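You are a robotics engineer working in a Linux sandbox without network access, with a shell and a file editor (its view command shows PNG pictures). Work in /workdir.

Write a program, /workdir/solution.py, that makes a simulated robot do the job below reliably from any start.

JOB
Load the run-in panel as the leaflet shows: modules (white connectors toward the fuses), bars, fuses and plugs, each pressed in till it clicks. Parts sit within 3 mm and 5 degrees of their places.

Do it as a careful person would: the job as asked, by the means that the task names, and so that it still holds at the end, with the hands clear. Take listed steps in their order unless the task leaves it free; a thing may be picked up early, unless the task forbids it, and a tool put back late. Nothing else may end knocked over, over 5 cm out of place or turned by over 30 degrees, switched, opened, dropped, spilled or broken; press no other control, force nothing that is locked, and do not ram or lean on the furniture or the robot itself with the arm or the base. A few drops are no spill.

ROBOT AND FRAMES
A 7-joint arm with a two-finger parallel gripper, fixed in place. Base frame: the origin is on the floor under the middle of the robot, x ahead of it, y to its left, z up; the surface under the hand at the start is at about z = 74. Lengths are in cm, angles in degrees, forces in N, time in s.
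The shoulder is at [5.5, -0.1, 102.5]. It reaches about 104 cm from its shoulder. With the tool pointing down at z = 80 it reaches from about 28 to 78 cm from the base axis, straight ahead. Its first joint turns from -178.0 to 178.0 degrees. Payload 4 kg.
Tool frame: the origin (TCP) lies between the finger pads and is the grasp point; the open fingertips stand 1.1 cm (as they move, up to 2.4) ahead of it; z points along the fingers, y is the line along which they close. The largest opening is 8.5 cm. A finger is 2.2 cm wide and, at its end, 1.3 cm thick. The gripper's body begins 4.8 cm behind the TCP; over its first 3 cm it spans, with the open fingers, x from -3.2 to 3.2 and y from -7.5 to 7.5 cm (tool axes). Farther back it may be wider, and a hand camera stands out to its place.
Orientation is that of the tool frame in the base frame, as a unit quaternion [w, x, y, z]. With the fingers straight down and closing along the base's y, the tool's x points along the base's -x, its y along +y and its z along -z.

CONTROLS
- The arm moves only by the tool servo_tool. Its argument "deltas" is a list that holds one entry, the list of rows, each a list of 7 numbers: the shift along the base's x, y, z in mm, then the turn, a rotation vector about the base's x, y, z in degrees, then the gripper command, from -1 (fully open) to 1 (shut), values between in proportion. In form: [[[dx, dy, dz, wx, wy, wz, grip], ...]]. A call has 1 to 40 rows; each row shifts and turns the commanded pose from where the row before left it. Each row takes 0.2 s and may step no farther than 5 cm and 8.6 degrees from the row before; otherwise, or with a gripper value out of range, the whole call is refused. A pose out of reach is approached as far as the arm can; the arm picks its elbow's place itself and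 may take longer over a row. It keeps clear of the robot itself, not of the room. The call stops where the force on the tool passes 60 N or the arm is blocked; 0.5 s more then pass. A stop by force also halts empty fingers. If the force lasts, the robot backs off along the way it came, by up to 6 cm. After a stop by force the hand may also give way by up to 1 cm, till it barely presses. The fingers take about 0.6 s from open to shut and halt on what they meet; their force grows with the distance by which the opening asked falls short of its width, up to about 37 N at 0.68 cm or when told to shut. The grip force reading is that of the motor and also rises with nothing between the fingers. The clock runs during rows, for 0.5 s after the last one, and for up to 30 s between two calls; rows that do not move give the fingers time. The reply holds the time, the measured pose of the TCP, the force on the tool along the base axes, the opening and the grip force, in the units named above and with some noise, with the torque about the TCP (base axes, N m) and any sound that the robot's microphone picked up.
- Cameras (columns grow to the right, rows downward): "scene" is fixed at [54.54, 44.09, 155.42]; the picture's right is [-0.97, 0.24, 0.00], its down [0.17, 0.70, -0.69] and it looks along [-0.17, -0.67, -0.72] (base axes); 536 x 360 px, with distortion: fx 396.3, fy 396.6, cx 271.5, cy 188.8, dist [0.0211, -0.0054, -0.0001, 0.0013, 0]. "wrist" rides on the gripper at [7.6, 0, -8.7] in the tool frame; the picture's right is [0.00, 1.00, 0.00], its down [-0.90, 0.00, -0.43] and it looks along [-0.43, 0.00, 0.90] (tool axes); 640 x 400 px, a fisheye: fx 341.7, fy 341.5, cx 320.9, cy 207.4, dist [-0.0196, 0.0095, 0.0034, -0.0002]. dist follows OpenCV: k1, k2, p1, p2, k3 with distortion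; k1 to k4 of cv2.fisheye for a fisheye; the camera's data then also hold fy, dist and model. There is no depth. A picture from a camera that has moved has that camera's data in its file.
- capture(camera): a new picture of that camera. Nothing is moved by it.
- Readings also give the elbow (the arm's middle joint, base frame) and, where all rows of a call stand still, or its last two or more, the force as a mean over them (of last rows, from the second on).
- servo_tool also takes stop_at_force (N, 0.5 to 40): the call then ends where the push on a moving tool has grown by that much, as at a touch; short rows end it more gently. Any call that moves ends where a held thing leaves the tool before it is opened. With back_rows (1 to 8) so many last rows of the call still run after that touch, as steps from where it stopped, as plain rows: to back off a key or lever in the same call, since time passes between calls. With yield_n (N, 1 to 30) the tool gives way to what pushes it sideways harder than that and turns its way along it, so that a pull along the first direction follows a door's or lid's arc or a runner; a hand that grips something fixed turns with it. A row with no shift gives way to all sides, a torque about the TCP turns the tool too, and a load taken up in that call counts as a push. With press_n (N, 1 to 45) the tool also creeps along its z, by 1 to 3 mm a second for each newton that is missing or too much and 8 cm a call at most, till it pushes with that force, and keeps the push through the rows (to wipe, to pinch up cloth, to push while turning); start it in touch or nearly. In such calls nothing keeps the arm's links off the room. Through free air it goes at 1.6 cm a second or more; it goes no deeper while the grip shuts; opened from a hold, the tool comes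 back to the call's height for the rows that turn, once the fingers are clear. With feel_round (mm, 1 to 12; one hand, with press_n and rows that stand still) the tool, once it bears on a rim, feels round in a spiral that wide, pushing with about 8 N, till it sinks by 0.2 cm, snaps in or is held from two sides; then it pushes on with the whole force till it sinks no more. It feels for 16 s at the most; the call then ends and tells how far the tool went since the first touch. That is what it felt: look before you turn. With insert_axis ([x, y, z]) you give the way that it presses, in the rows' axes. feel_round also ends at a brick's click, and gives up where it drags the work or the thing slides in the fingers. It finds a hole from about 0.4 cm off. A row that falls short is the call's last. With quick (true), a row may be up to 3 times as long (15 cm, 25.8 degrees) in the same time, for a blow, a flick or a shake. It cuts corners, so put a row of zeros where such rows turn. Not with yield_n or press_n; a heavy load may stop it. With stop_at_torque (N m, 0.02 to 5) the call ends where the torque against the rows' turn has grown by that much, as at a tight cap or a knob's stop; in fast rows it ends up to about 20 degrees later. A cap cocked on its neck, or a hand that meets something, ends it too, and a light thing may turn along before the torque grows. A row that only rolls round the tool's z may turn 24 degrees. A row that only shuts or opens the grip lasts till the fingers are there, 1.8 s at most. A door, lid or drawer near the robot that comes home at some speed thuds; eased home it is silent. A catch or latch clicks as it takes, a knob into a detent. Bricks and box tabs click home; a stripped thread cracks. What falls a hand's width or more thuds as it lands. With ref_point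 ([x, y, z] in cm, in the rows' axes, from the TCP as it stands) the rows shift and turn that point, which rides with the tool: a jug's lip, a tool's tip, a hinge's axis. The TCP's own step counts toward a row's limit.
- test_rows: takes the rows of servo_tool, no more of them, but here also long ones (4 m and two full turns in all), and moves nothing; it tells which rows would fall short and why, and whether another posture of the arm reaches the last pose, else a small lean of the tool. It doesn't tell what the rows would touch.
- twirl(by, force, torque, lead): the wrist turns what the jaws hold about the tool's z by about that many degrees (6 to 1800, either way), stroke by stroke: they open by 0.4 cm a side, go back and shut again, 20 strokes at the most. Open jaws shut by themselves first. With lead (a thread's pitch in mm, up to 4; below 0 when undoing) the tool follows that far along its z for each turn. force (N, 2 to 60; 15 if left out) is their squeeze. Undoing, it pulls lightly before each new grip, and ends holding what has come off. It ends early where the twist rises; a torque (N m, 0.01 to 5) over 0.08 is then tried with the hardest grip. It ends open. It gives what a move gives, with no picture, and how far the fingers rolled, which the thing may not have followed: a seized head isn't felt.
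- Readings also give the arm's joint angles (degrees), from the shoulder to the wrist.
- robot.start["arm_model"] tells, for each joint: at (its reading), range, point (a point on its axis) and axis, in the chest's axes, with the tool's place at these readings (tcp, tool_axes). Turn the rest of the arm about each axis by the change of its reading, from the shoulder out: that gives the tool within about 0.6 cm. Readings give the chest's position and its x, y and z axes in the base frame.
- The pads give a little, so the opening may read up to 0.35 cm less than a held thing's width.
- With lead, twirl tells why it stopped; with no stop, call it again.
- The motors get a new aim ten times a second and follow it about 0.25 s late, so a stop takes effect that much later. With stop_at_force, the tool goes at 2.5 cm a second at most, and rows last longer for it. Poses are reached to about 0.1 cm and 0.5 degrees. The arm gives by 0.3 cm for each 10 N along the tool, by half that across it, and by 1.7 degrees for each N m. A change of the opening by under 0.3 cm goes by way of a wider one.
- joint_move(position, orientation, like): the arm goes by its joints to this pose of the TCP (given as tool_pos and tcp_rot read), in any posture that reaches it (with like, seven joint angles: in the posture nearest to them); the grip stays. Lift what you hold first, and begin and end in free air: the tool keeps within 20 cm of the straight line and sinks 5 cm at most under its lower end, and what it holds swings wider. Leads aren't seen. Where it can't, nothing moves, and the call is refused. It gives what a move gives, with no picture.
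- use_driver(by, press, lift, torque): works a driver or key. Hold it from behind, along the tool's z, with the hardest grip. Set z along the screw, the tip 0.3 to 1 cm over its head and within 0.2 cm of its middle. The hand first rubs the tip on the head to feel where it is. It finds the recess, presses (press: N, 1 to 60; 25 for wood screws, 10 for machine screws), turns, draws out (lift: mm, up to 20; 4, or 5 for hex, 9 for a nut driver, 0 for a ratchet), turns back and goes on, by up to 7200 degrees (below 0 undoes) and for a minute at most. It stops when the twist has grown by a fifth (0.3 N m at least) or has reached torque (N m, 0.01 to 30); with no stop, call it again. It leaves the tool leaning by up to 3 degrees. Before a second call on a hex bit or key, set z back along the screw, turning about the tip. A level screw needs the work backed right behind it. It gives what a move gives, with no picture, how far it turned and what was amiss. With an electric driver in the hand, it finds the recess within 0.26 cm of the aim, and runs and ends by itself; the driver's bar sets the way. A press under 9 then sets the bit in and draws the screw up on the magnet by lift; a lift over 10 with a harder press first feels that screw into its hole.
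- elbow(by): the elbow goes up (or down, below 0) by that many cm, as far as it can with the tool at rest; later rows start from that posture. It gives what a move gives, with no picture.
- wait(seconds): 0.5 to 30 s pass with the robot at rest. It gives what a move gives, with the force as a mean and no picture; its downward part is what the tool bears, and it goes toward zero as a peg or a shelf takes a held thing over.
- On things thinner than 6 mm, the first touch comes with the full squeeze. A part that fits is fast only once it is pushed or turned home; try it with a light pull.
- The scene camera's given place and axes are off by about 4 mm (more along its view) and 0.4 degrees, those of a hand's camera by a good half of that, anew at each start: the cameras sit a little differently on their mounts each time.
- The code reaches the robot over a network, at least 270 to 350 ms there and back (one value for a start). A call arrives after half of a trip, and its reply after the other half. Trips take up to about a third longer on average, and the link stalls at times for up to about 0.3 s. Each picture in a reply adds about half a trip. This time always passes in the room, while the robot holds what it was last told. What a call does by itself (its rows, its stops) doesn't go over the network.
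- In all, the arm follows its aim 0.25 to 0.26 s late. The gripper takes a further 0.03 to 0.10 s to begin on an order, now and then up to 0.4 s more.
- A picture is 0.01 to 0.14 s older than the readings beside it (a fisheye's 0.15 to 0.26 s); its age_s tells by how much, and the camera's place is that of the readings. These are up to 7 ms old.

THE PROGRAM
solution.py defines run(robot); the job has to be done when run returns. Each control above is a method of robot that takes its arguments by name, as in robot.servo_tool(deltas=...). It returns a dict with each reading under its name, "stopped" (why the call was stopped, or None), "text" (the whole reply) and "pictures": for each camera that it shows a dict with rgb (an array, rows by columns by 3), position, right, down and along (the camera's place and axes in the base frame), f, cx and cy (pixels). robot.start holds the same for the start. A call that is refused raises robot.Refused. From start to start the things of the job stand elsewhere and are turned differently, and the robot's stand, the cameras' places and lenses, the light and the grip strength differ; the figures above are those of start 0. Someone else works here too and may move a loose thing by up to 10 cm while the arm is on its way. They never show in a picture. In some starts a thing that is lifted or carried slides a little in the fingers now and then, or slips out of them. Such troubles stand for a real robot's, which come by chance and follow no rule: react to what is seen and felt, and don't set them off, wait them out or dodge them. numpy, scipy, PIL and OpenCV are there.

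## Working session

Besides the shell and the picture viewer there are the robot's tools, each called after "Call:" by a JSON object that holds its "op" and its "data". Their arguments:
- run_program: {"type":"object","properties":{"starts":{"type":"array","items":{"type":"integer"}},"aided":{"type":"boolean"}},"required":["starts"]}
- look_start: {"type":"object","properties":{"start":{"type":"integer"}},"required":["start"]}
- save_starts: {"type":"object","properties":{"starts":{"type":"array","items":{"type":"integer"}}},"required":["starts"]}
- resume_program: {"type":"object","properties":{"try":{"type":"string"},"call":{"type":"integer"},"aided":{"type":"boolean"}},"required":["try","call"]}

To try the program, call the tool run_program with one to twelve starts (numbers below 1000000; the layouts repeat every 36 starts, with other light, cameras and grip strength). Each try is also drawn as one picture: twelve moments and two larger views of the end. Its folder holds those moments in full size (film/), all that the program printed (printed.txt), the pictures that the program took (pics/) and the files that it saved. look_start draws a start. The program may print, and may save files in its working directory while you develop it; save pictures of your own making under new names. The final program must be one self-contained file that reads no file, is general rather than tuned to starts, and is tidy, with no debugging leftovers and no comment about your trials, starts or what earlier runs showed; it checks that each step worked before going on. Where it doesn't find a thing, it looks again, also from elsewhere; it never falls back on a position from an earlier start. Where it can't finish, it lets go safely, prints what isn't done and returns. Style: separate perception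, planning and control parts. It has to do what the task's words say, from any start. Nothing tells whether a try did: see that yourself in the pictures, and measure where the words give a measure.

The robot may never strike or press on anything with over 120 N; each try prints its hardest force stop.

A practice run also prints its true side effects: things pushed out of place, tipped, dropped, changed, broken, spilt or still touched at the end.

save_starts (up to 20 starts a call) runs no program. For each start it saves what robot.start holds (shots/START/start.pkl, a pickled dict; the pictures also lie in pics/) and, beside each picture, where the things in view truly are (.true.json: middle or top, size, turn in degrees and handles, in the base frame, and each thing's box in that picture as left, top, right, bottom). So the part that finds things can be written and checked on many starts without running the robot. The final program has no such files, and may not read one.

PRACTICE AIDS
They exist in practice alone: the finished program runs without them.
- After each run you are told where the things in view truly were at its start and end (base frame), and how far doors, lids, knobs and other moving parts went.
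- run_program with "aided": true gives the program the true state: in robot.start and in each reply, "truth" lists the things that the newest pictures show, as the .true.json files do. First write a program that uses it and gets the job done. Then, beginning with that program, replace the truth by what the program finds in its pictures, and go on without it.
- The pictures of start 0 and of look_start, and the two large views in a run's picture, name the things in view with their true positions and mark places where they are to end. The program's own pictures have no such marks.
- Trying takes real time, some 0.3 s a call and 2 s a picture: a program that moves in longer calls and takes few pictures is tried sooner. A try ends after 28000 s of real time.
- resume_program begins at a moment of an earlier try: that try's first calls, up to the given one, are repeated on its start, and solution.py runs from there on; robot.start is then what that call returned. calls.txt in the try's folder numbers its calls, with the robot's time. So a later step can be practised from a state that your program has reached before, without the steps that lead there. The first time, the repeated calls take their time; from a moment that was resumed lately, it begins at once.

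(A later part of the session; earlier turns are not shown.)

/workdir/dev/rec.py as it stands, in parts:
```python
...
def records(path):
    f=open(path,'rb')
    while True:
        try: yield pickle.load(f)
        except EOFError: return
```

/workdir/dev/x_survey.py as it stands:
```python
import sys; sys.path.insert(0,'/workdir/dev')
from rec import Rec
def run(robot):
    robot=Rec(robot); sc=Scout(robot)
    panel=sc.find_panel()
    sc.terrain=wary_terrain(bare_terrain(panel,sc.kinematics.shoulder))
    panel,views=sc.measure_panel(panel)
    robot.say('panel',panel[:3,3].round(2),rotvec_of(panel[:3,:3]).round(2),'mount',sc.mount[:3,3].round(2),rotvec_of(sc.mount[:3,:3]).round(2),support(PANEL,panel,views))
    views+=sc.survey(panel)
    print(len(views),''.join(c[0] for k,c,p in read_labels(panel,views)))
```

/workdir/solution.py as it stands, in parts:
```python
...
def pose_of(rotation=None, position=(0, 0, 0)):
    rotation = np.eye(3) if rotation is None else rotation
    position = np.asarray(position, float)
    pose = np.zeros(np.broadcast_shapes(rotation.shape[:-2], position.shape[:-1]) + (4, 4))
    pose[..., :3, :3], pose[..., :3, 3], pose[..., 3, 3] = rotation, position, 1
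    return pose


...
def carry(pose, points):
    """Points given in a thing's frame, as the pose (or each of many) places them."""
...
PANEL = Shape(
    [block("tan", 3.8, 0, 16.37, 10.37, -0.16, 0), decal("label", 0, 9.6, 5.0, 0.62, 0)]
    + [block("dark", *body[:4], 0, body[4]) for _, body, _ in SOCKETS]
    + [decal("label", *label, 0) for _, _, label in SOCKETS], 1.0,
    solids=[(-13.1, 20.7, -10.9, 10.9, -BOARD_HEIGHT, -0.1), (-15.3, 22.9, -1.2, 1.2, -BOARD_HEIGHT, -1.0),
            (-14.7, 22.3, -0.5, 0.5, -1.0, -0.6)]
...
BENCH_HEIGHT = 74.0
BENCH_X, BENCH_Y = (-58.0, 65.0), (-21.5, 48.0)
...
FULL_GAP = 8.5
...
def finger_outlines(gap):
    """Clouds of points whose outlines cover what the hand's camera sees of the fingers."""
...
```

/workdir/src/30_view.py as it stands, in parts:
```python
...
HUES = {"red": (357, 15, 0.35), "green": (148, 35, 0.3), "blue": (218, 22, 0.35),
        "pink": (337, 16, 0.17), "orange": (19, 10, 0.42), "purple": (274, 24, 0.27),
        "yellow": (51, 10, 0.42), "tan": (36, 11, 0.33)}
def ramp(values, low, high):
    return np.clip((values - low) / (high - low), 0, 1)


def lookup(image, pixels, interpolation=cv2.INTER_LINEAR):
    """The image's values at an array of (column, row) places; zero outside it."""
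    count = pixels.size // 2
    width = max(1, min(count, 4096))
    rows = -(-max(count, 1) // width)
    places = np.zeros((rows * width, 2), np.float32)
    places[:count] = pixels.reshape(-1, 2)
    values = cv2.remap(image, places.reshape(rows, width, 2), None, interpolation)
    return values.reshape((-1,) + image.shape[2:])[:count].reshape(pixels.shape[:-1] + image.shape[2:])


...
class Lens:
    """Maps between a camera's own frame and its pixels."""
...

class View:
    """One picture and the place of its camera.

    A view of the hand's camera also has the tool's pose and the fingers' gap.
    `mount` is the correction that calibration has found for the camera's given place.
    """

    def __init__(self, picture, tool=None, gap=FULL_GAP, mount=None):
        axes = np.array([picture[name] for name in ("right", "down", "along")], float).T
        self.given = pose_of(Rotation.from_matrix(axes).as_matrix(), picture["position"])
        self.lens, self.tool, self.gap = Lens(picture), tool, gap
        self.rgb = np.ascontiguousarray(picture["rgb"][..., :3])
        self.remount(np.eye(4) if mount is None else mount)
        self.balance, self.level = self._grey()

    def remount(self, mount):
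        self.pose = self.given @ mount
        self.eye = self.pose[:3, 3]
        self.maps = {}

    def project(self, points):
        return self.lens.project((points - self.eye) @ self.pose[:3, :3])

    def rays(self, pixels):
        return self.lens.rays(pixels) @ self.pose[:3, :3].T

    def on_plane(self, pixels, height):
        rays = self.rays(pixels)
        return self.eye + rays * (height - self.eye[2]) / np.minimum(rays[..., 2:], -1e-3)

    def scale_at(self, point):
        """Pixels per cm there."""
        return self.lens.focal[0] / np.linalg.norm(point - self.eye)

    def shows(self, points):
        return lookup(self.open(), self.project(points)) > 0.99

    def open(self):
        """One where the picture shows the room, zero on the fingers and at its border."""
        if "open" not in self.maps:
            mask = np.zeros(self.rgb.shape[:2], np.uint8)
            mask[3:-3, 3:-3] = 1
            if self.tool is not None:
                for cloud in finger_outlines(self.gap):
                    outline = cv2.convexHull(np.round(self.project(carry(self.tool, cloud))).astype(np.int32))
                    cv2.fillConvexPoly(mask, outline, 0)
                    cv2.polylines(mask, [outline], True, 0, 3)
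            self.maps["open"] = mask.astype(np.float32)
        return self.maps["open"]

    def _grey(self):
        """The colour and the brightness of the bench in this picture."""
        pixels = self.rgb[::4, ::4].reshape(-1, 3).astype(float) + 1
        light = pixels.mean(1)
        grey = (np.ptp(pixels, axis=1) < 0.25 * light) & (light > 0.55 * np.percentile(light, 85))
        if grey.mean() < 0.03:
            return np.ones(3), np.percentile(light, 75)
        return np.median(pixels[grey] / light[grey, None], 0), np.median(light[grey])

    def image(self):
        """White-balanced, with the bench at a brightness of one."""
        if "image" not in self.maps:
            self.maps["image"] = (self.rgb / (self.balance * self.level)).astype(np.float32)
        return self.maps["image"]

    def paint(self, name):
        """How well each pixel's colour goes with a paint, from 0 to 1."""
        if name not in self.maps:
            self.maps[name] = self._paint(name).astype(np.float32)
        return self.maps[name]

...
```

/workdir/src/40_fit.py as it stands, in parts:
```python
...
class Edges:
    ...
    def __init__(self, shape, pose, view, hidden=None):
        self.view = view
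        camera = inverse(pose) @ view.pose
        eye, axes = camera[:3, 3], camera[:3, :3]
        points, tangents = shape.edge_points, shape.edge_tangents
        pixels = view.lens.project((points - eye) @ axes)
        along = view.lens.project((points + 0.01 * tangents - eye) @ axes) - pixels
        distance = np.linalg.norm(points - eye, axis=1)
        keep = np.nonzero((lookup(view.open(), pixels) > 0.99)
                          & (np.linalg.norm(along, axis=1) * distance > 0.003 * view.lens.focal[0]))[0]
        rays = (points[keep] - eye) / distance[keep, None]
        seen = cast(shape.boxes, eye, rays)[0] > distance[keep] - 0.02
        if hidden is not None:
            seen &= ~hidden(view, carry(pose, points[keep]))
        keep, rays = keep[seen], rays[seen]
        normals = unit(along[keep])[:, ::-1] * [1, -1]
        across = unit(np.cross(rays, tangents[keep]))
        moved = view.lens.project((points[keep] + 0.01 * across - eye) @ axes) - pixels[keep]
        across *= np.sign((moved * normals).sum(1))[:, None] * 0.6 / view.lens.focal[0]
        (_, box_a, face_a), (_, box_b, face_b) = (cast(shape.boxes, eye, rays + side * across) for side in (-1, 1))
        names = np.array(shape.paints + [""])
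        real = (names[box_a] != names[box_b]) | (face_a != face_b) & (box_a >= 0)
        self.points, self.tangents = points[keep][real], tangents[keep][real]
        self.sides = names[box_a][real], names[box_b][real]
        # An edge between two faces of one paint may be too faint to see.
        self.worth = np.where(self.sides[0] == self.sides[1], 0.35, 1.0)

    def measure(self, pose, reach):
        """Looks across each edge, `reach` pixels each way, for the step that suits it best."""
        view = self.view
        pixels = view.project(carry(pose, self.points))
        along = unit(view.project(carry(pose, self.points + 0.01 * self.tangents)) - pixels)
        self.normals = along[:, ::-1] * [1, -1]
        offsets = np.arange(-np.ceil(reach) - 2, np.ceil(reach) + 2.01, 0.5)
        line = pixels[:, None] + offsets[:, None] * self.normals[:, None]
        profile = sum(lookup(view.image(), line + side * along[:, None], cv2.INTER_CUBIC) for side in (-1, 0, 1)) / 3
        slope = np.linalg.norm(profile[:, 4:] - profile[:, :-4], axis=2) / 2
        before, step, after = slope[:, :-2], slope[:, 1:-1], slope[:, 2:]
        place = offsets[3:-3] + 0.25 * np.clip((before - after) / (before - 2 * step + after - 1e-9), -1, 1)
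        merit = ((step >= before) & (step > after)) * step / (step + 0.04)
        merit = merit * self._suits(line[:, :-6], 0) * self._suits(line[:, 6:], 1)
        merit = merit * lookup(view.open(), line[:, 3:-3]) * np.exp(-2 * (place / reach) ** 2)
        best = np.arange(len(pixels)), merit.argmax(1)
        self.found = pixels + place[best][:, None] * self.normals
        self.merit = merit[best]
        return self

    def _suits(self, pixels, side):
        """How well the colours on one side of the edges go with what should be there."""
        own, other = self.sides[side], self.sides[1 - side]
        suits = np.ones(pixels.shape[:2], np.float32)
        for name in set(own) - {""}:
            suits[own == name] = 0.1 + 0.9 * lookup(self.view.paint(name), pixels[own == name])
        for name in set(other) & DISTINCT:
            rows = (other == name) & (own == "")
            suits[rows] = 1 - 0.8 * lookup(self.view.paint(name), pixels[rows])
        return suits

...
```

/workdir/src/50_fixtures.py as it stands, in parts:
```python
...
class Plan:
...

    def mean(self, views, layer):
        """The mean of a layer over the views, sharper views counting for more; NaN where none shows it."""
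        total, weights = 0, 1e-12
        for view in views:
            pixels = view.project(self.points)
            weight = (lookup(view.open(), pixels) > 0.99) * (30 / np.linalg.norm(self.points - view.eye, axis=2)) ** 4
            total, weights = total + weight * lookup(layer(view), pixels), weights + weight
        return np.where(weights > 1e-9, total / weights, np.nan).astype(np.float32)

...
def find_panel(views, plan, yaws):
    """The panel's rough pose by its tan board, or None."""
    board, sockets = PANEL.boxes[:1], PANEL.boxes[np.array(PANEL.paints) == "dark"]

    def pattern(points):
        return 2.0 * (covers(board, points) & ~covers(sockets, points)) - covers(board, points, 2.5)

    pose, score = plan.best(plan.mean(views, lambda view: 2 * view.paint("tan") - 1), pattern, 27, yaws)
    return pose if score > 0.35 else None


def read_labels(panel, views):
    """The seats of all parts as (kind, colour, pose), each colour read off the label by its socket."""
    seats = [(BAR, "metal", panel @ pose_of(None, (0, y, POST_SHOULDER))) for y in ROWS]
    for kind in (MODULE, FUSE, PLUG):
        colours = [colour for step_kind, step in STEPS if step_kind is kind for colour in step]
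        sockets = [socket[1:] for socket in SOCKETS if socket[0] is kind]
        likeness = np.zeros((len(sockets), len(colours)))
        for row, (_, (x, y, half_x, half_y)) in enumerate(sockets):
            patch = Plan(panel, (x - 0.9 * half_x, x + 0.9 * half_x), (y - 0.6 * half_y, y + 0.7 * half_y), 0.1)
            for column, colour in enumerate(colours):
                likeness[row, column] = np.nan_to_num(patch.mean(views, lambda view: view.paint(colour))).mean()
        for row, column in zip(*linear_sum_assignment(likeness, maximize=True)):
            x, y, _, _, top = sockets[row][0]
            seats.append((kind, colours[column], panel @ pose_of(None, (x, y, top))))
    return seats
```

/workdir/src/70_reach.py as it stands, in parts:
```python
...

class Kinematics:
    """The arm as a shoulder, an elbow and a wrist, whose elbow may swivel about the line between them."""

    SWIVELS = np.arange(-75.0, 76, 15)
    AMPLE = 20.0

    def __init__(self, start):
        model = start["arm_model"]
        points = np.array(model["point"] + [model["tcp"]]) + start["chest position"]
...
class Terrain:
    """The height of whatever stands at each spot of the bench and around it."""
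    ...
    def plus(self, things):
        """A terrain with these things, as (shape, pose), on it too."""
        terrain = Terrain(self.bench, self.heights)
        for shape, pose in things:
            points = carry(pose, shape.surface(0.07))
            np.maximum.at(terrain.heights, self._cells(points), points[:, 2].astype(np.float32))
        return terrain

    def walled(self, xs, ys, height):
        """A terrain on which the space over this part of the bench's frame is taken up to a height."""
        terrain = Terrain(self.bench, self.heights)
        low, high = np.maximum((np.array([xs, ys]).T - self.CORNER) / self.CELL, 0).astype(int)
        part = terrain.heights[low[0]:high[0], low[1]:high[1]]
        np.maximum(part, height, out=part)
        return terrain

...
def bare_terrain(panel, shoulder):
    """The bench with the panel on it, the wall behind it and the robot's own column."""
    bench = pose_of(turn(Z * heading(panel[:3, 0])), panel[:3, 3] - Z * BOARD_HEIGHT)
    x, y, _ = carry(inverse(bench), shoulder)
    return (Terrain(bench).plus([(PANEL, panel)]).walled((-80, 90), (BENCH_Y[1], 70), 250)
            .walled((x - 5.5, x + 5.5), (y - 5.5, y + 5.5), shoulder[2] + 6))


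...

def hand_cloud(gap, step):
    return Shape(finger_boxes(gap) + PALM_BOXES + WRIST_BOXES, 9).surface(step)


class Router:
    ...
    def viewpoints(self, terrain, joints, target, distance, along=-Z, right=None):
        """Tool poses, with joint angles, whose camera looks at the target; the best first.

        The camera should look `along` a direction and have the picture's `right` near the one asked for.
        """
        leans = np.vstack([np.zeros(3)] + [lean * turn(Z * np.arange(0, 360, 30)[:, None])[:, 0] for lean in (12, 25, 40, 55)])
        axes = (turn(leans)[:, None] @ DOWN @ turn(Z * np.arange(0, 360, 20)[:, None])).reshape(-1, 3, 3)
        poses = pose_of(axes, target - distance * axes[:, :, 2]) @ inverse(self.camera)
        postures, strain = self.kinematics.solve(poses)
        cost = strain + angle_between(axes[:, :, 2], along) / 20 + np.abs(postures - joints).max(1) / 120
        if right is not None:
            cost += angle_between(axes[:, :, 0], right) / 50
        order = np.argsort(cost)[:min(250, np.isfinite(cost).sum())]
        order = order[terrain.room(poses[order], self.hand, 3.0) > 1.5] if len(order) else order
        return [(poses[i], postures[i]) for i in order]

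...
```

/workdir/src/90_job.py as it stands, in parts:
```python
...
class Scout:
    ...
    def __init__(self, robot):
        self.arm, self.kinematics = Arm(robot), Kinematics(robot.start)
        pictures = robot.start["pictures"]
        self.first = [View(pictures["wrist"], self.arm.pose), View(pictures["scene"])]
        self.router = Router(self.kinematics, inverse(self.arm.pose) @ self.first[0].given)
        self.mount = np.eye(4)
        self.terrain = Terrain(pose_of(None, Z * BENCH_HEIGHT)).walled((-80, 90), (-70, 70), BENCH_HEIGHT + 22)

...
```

View /workdir/v/a.png

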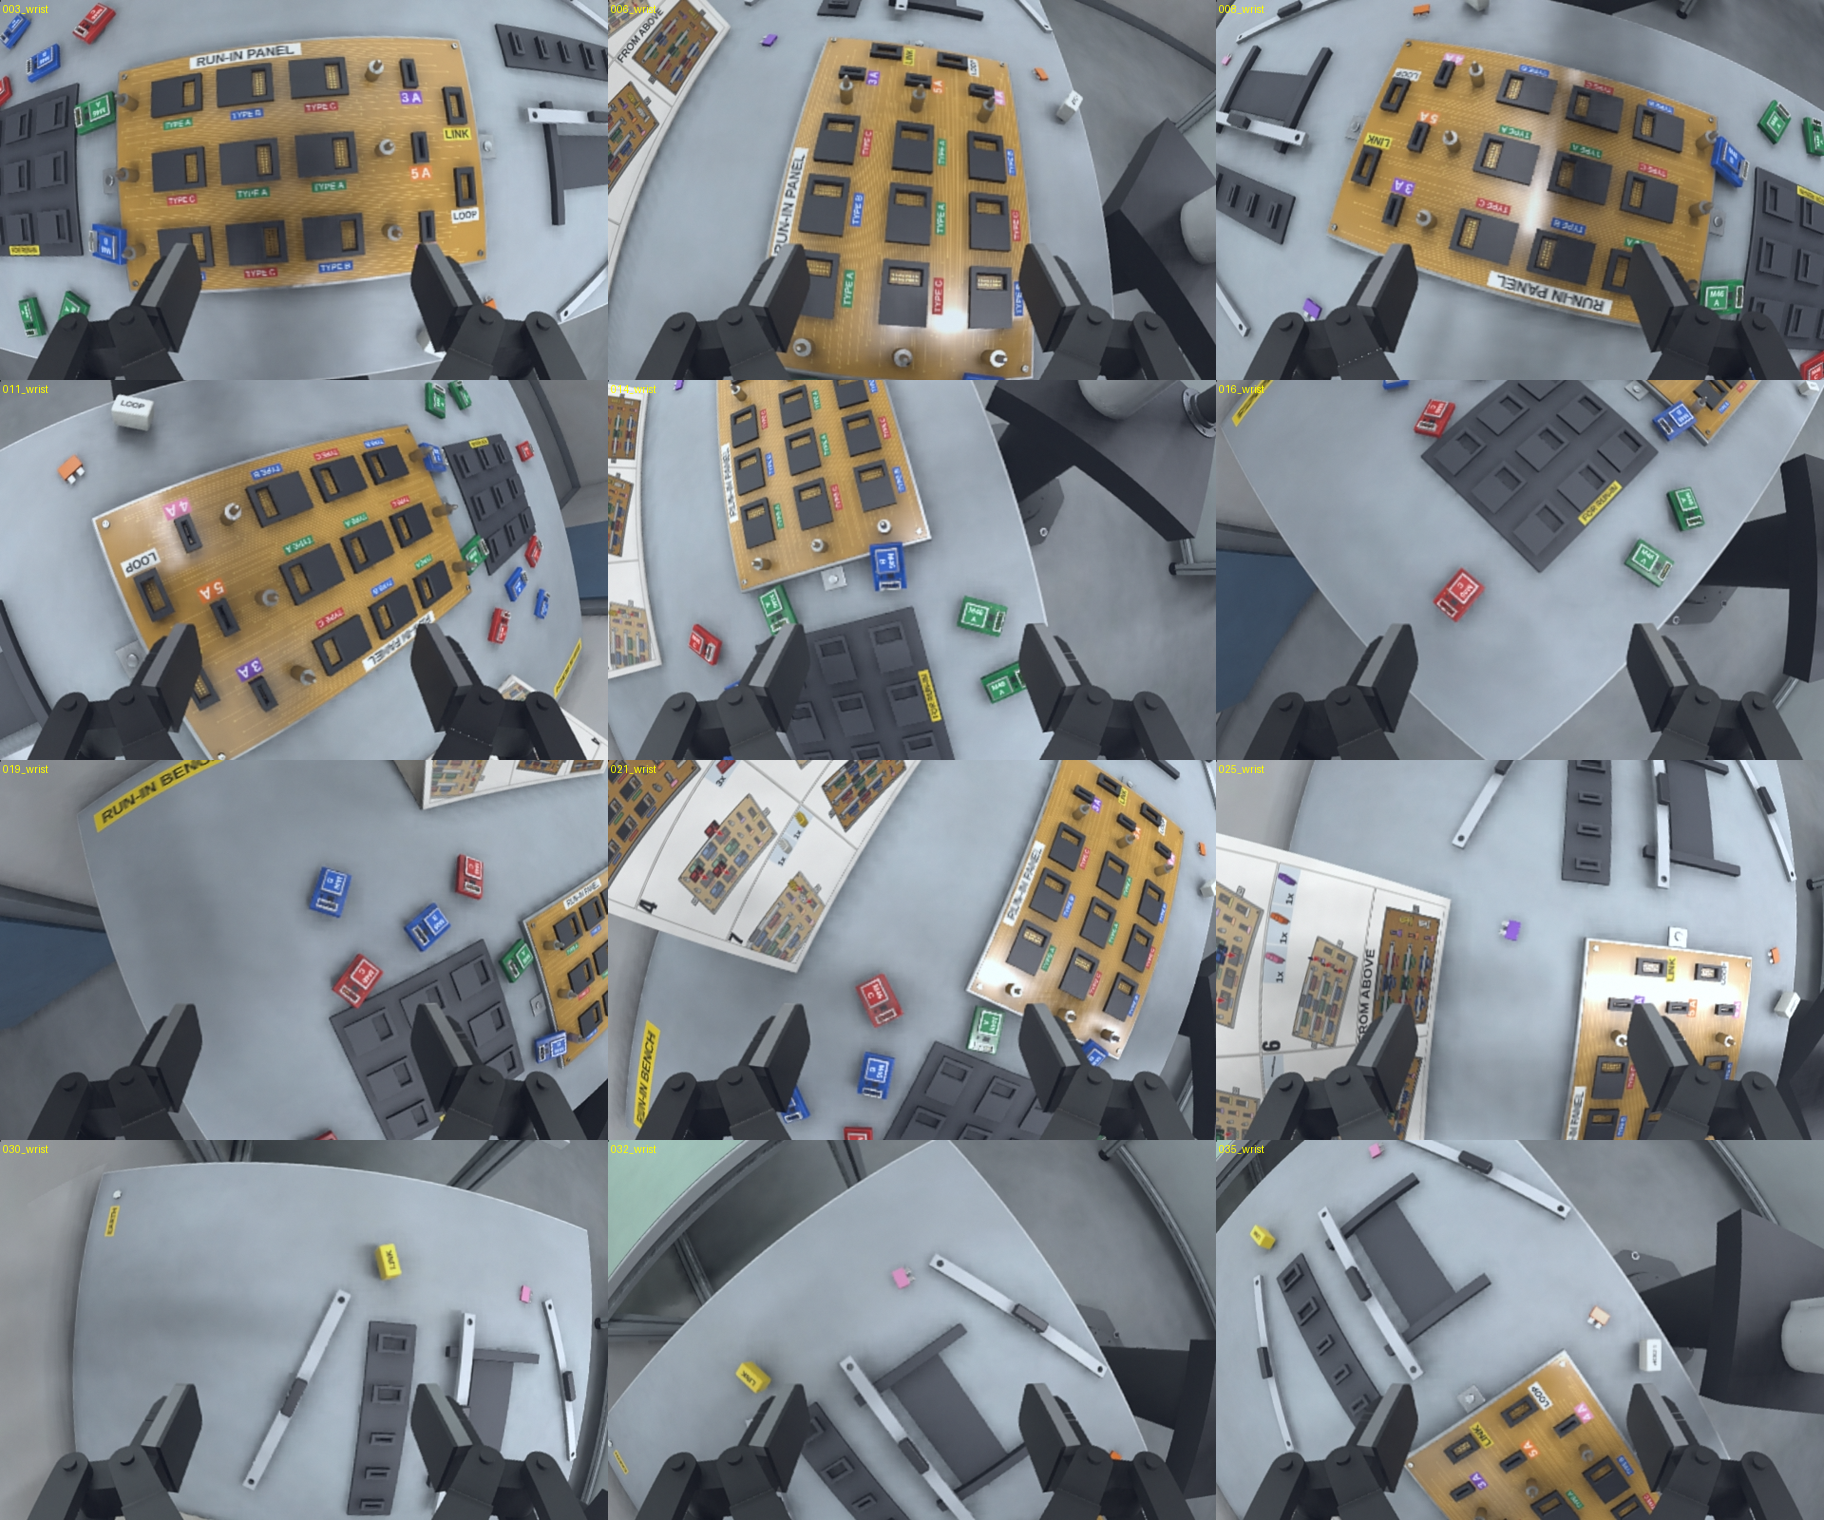

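```bash
cd /workdir; python3 - <<'E'
p='/workdir/src/30_view.py'; s=open(p).read()
a=s.index('class View:')
s=s[:a]+'''class View:
    """One picture and the place of its camera.

    A view of the hand's camera also has the tool's pose and the fingers' gap.
    `mount` is the correction that calibration has found for the camera's given place.
    """

    def __init__(self, picture, tool=None, gap=FULL_GAP, mount=None):
        axes = np.array([picture[name] for name in ("right", "down", "along")], float).T
        self.given = pose_of(Rotation.from_matrix(axes).as_matrix(), picture["position"])
        self.lens, self.tool = Lens(picture), tool
        self.rgb = np.ascontiguousarray(picture["rgb"][..., :3])
        self.remount(np.eye(4) if mount is None else mount)
        self.grey, self.room = self._bench_colour(), self._unmasked(gap)

    def remount(self, mount):
        self.pose = self.given @ mount
        self.eye = self.pose[:3, 3]

    def _bench_colour(self):
        pixels = self.rgb[::4, ::4].reshape(-1, 3).astype(np.float32) + 1
        light = pixels.mean(1)
        grey = (np.ptp(pixels, axis=1) < 0.25 * light) & (light > 0.55 * np.percentile(light, 85))
        if grey.mean() < 0.03:
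            return np.full(3, np.percentile(light, 75), np.float32)
        return np.median(pixels[grey] / light[grey, None], 0) * np.median(light[grey])

    def _unmasked(self, gap):
        """One where the picture shows the room, zero on the fingers and at its border."""
        mask = np.zeros(self.rgb.shape[:2], np.uint8)
        mask[3:-3, 3:-3] = 1
        for cloud in finger_outlines(gap) if self.tool is not None else []:
            outline = cv2.convexHull(np.round(self.project(carry(self.tool, cloud))).astype(np.int32))
            cv2.fillConvexPoly(mask, outline, 0)
            cv2.polylines(mask, [outline], True, 0, 3)
        return mask

    def project(self, points):
        return self.lens.project((points - self.eye) @ self.pose[:3, :3])

    def rays(self, pixels):
        return self.lens.rays(pixels) @ self.pose[:3, :3].T

    def on_plane(self, pixels, height):
        rays = self.rays(pixels)
        return self.eye + rays * (height - self.eye[2]) / np.minimum(rays[..., 2:], -1e-3)

    def scale_at(self, point):
        """Pixels per cm there."""
        return self.lens.focal[0] / np.linalg.norm(point - self.eye, axis=-1)

    def shows(self, pixels):
        return lookup(self.room, pixels, cv2.INTER_NEAREST) > 0

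    def colours(self, pixels, interpolation=cv2.INTER_LINEAR):
        """White-balanced colours, with the bench at a brightness of about one."""
        return lookup(self.rgb, pixels, interpolation) / self.grey


'''
s=s.replace('''def lookup(image''','''class Tints:
    """Tells how well an array of colours goes with each paint, from 0 to 1."""

    def __init__(self, colours):
        hsv = cv2.cvtColor(np.float32(colours).reshape(1, -1, 3), cv2.COLOR_RGB2HSV) if colours.size else colours
        self.hue, self.saturation, self.value = np.moveaxis(hsv.reshape(colours.shape), -1, 0)

    def __call__(self, paint):
        hue, saturation, value = self.hue, self.saturation, self.value
        if paint in HUES:
            middle, width, least = HUES[paint]
            return (ramp(np.abs((hue - middle + 180) % 360 - 180), 1.4 * width, 0.8 * width)
                    * ramp(saturation, 0.6 * least, 1.2 * least) * ramp(value * saturation, 0.05, 0.12))
        neutral = ramp(saturation, 0.42, 0.22)
        if paint == "dark":
            return ramp(value, 0.72, 0.52) * ramp(value * saturation, 0.22, 0.12)
        if paint == "white":
            return neutral * ramp(value, 0.55, 0.75)
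        if paint == "pale":
            return ramp(saturation, 0.6, 0.3) * ramp(value, 0.4, 0.65)
        if paint == "metal":
            return neutral * ramp(value, 0.3, 0.5)
        if paint in ("hollow", "hole"):
            return ramp(value, 1.1, 0.75)
        return np.ones_like(value)


def lookup(image''')
open(p,'w').write(s)
p='/workdir/src/40_fit.py'; s=open(p).read()
s=s.replace("np.nonzero((lookup(view.open(), pixels) > 0.99)\n","np.nonzero(view.shows(pixels)\n")
s=s.replace("sum(lookup(view.image(), line + side * along[:, None], cv2.INTER_CUBIC) for side","sum(view.colours(line + side * along[:, None], cv2.INTER_CUBIC) for side")
s=s.replace("self._suits(line[:, :-6], 0) * self._suits(line[:, 6:], 1)","self._suits(profile[:, :-6], 0) * self._suits(profile[:, 6:], 1)")
s=s.replace("lookup(view.open(), line[:, 3:-3])","view.shows(line[:, 3:-3])")
s=s.replace("def _suits(self, pixels, side):","def _suits(self, colours, side):").replace("np.ones(pixels.shape[:2], np.float32)","np.ones(colours.shape[:2], np.float32)")
s=s.replace("lookup(self.view.paint(name), pixels[own == name])","Tints(colours[own == name])(name)").replace("lookup(self.view.paint(name), pixels[rows])","Tints(colours[rows])(name)")
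open(p,'w').write(s)
p='/workdir/src/50_fixtures.py'; s=open(p).read()
s=s.replace('''    def mean(self, views, layer):
        """The mean of a layer over the views, sharper views counting for more; NaN where none shows it."""''','''    def mean(self, views, paint):
        """How much of a paint the views show in each cell, near views counting for more; NaN where none shows it."""''')
s=s.replace("(lookup(view.open(), pixels) > 0.99)","view.shows(pixels)").replace("lookup(layer(view), pixels)","Tints(view.colours(pixels))(paint)")
s=s.replace('plan.mean(views, lambda view: 2 * view.paint("tan") - 1)','2 * plan.mean(views, "tan") - 1').replace("patch.mean(views, lambda view: view.paint(colour))","patch.mean(views, colour)")
open(p,'w').write(s)
p='/workdir/src/70_reach.py'; s=open(p).read()
s=s.replace("cost = strain + angle_between","cost = 3 * strain + angle_between")
s=s.replace('''    def walled(self, xs, ys, height):
        """A terrain on which the space over this part of the bench's frame is taken up to a height."""
        terrain = Terrain(self.bench, self.heights)
        low, high = np.maximum((np.array([xs, ys]).T - self.CORNER) / self.CELL, 0).astype(int)
        part = terrain.heights[low[0]:high[0], low[1]:high[1]]
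        np.maximum(part, height, out=part)
        return terrain''','''    def walled(self, walls):
        """A terrain with these blocks, as (x0, x1, y0, y1, height) in the bench's frame, on it too."""
        terrain = Terrain(self.bench, self.heights)
        for *spans, height in walls:
            x0, x1, y0, y1 = np.clip((np.array(spans) - self.CORNER.repeat(2)) / self.CELL, 0, 1e4).astype(int)
            part = terrain.heights[x0:x1, y0:y1]
            np.maximum(part, self.bench[2, 3] + height, out=part)
        return terrain''')
a=s.index('    return (Terrain(bench).plus'); b=s.index('def hand_cloud')
s=s[:a]+'''    return Terrain(bench).plus([(PANEL, panel)]).walled([(-FAR, FAR, BENCH_Y[1], FAR, FAR),
                                                         (x - 5.5, x + 5.5, y - 5.5, y + 5.5, 35)])


def wary_terrain(terrain):
    """A terrain that leaves room for parts not yet seen, and for the leaflet wherever it stands."""
    return terrain.walled([(-FAR, FAR, -FAR, FAR, 6)]
                          + [(-28, 34, y, FAR, min(27, 1.6 * (y - 14))) for y in range(16, 34, 2)])


'''+s[b:]
s=s.replace("class Kinematics:","FAR = 500\n\n\nclass Kinematics:")
open(p,'w').write(s)
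p='/workdir/src/90_job.py'; s=open(p).read()
s=s.replace(".walled((-80, 90), (-70, 70), BENCH_HEIGHT + 22)",".walled([(-FAR, FAR, -FAR, FAR, 22)])")
open(p,'w').write(s)
E
./build.sh dev/x_survey.py; cat > dev/replay.py <<'E'
"""Runs solution.py offline against a recorded run (replies in order)."""
import sys,os,importlib.util,time; sys.path.insert(0,'/workdir/dev')
from rec import records
class Fake:
    class Refused(Exception): pass
    def __init__(s,path):
        s.it=records(path); s.start=next(s.it)[2]
    def __getattr__(s,name):
        def call(**kw):
            n,k,r=next(s.it)
            while n!=name: n,k,r=next(s.it)
            if isinstance(r,str): raise s.Refused(r)
            return r
        return call
if __name__=='__main__':
    f=Fake(os.path.abspath(sys.argv[1])+'/rec.pkl'); sys.path.insert(0,'/workdir'); import solution
    os.makedirs('/tmp/rp',exist_ok=True); os.chdir('/tmp/rp'); os.system('rm -f log.txt rec.pkl')
    t=time.time()
    try: solution.run(f)
    except StopIteration: print('end of record')
    import resource; print(time.time()-t,resource.getrusage(0).ru_maxrss/1e3,'MB')
E
python3 dev/replay.py runs/007_start3; grep panel /tmp/rp/log.txt; (for i in $(seq 100); do free -m | awk 'NR==2{printf "%s ",$3}'; pgrep -fc python | tr '\n' '|'; sleep 4; done > /tmp/mem.txt &)
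```

```text
12 mmmbrbrgggbrpopwy
6.336860418319702 214.148 MB
panel [ 35.16 -27.05  75.44] [-5.0000e-02  4.0000e-02 -1.3489e+02] mount [-0.04  0.08 -0.09] [ 0.1   0.06 -0.04] (np.float64(0.6166077957003716), np.float64(2301.75))
```

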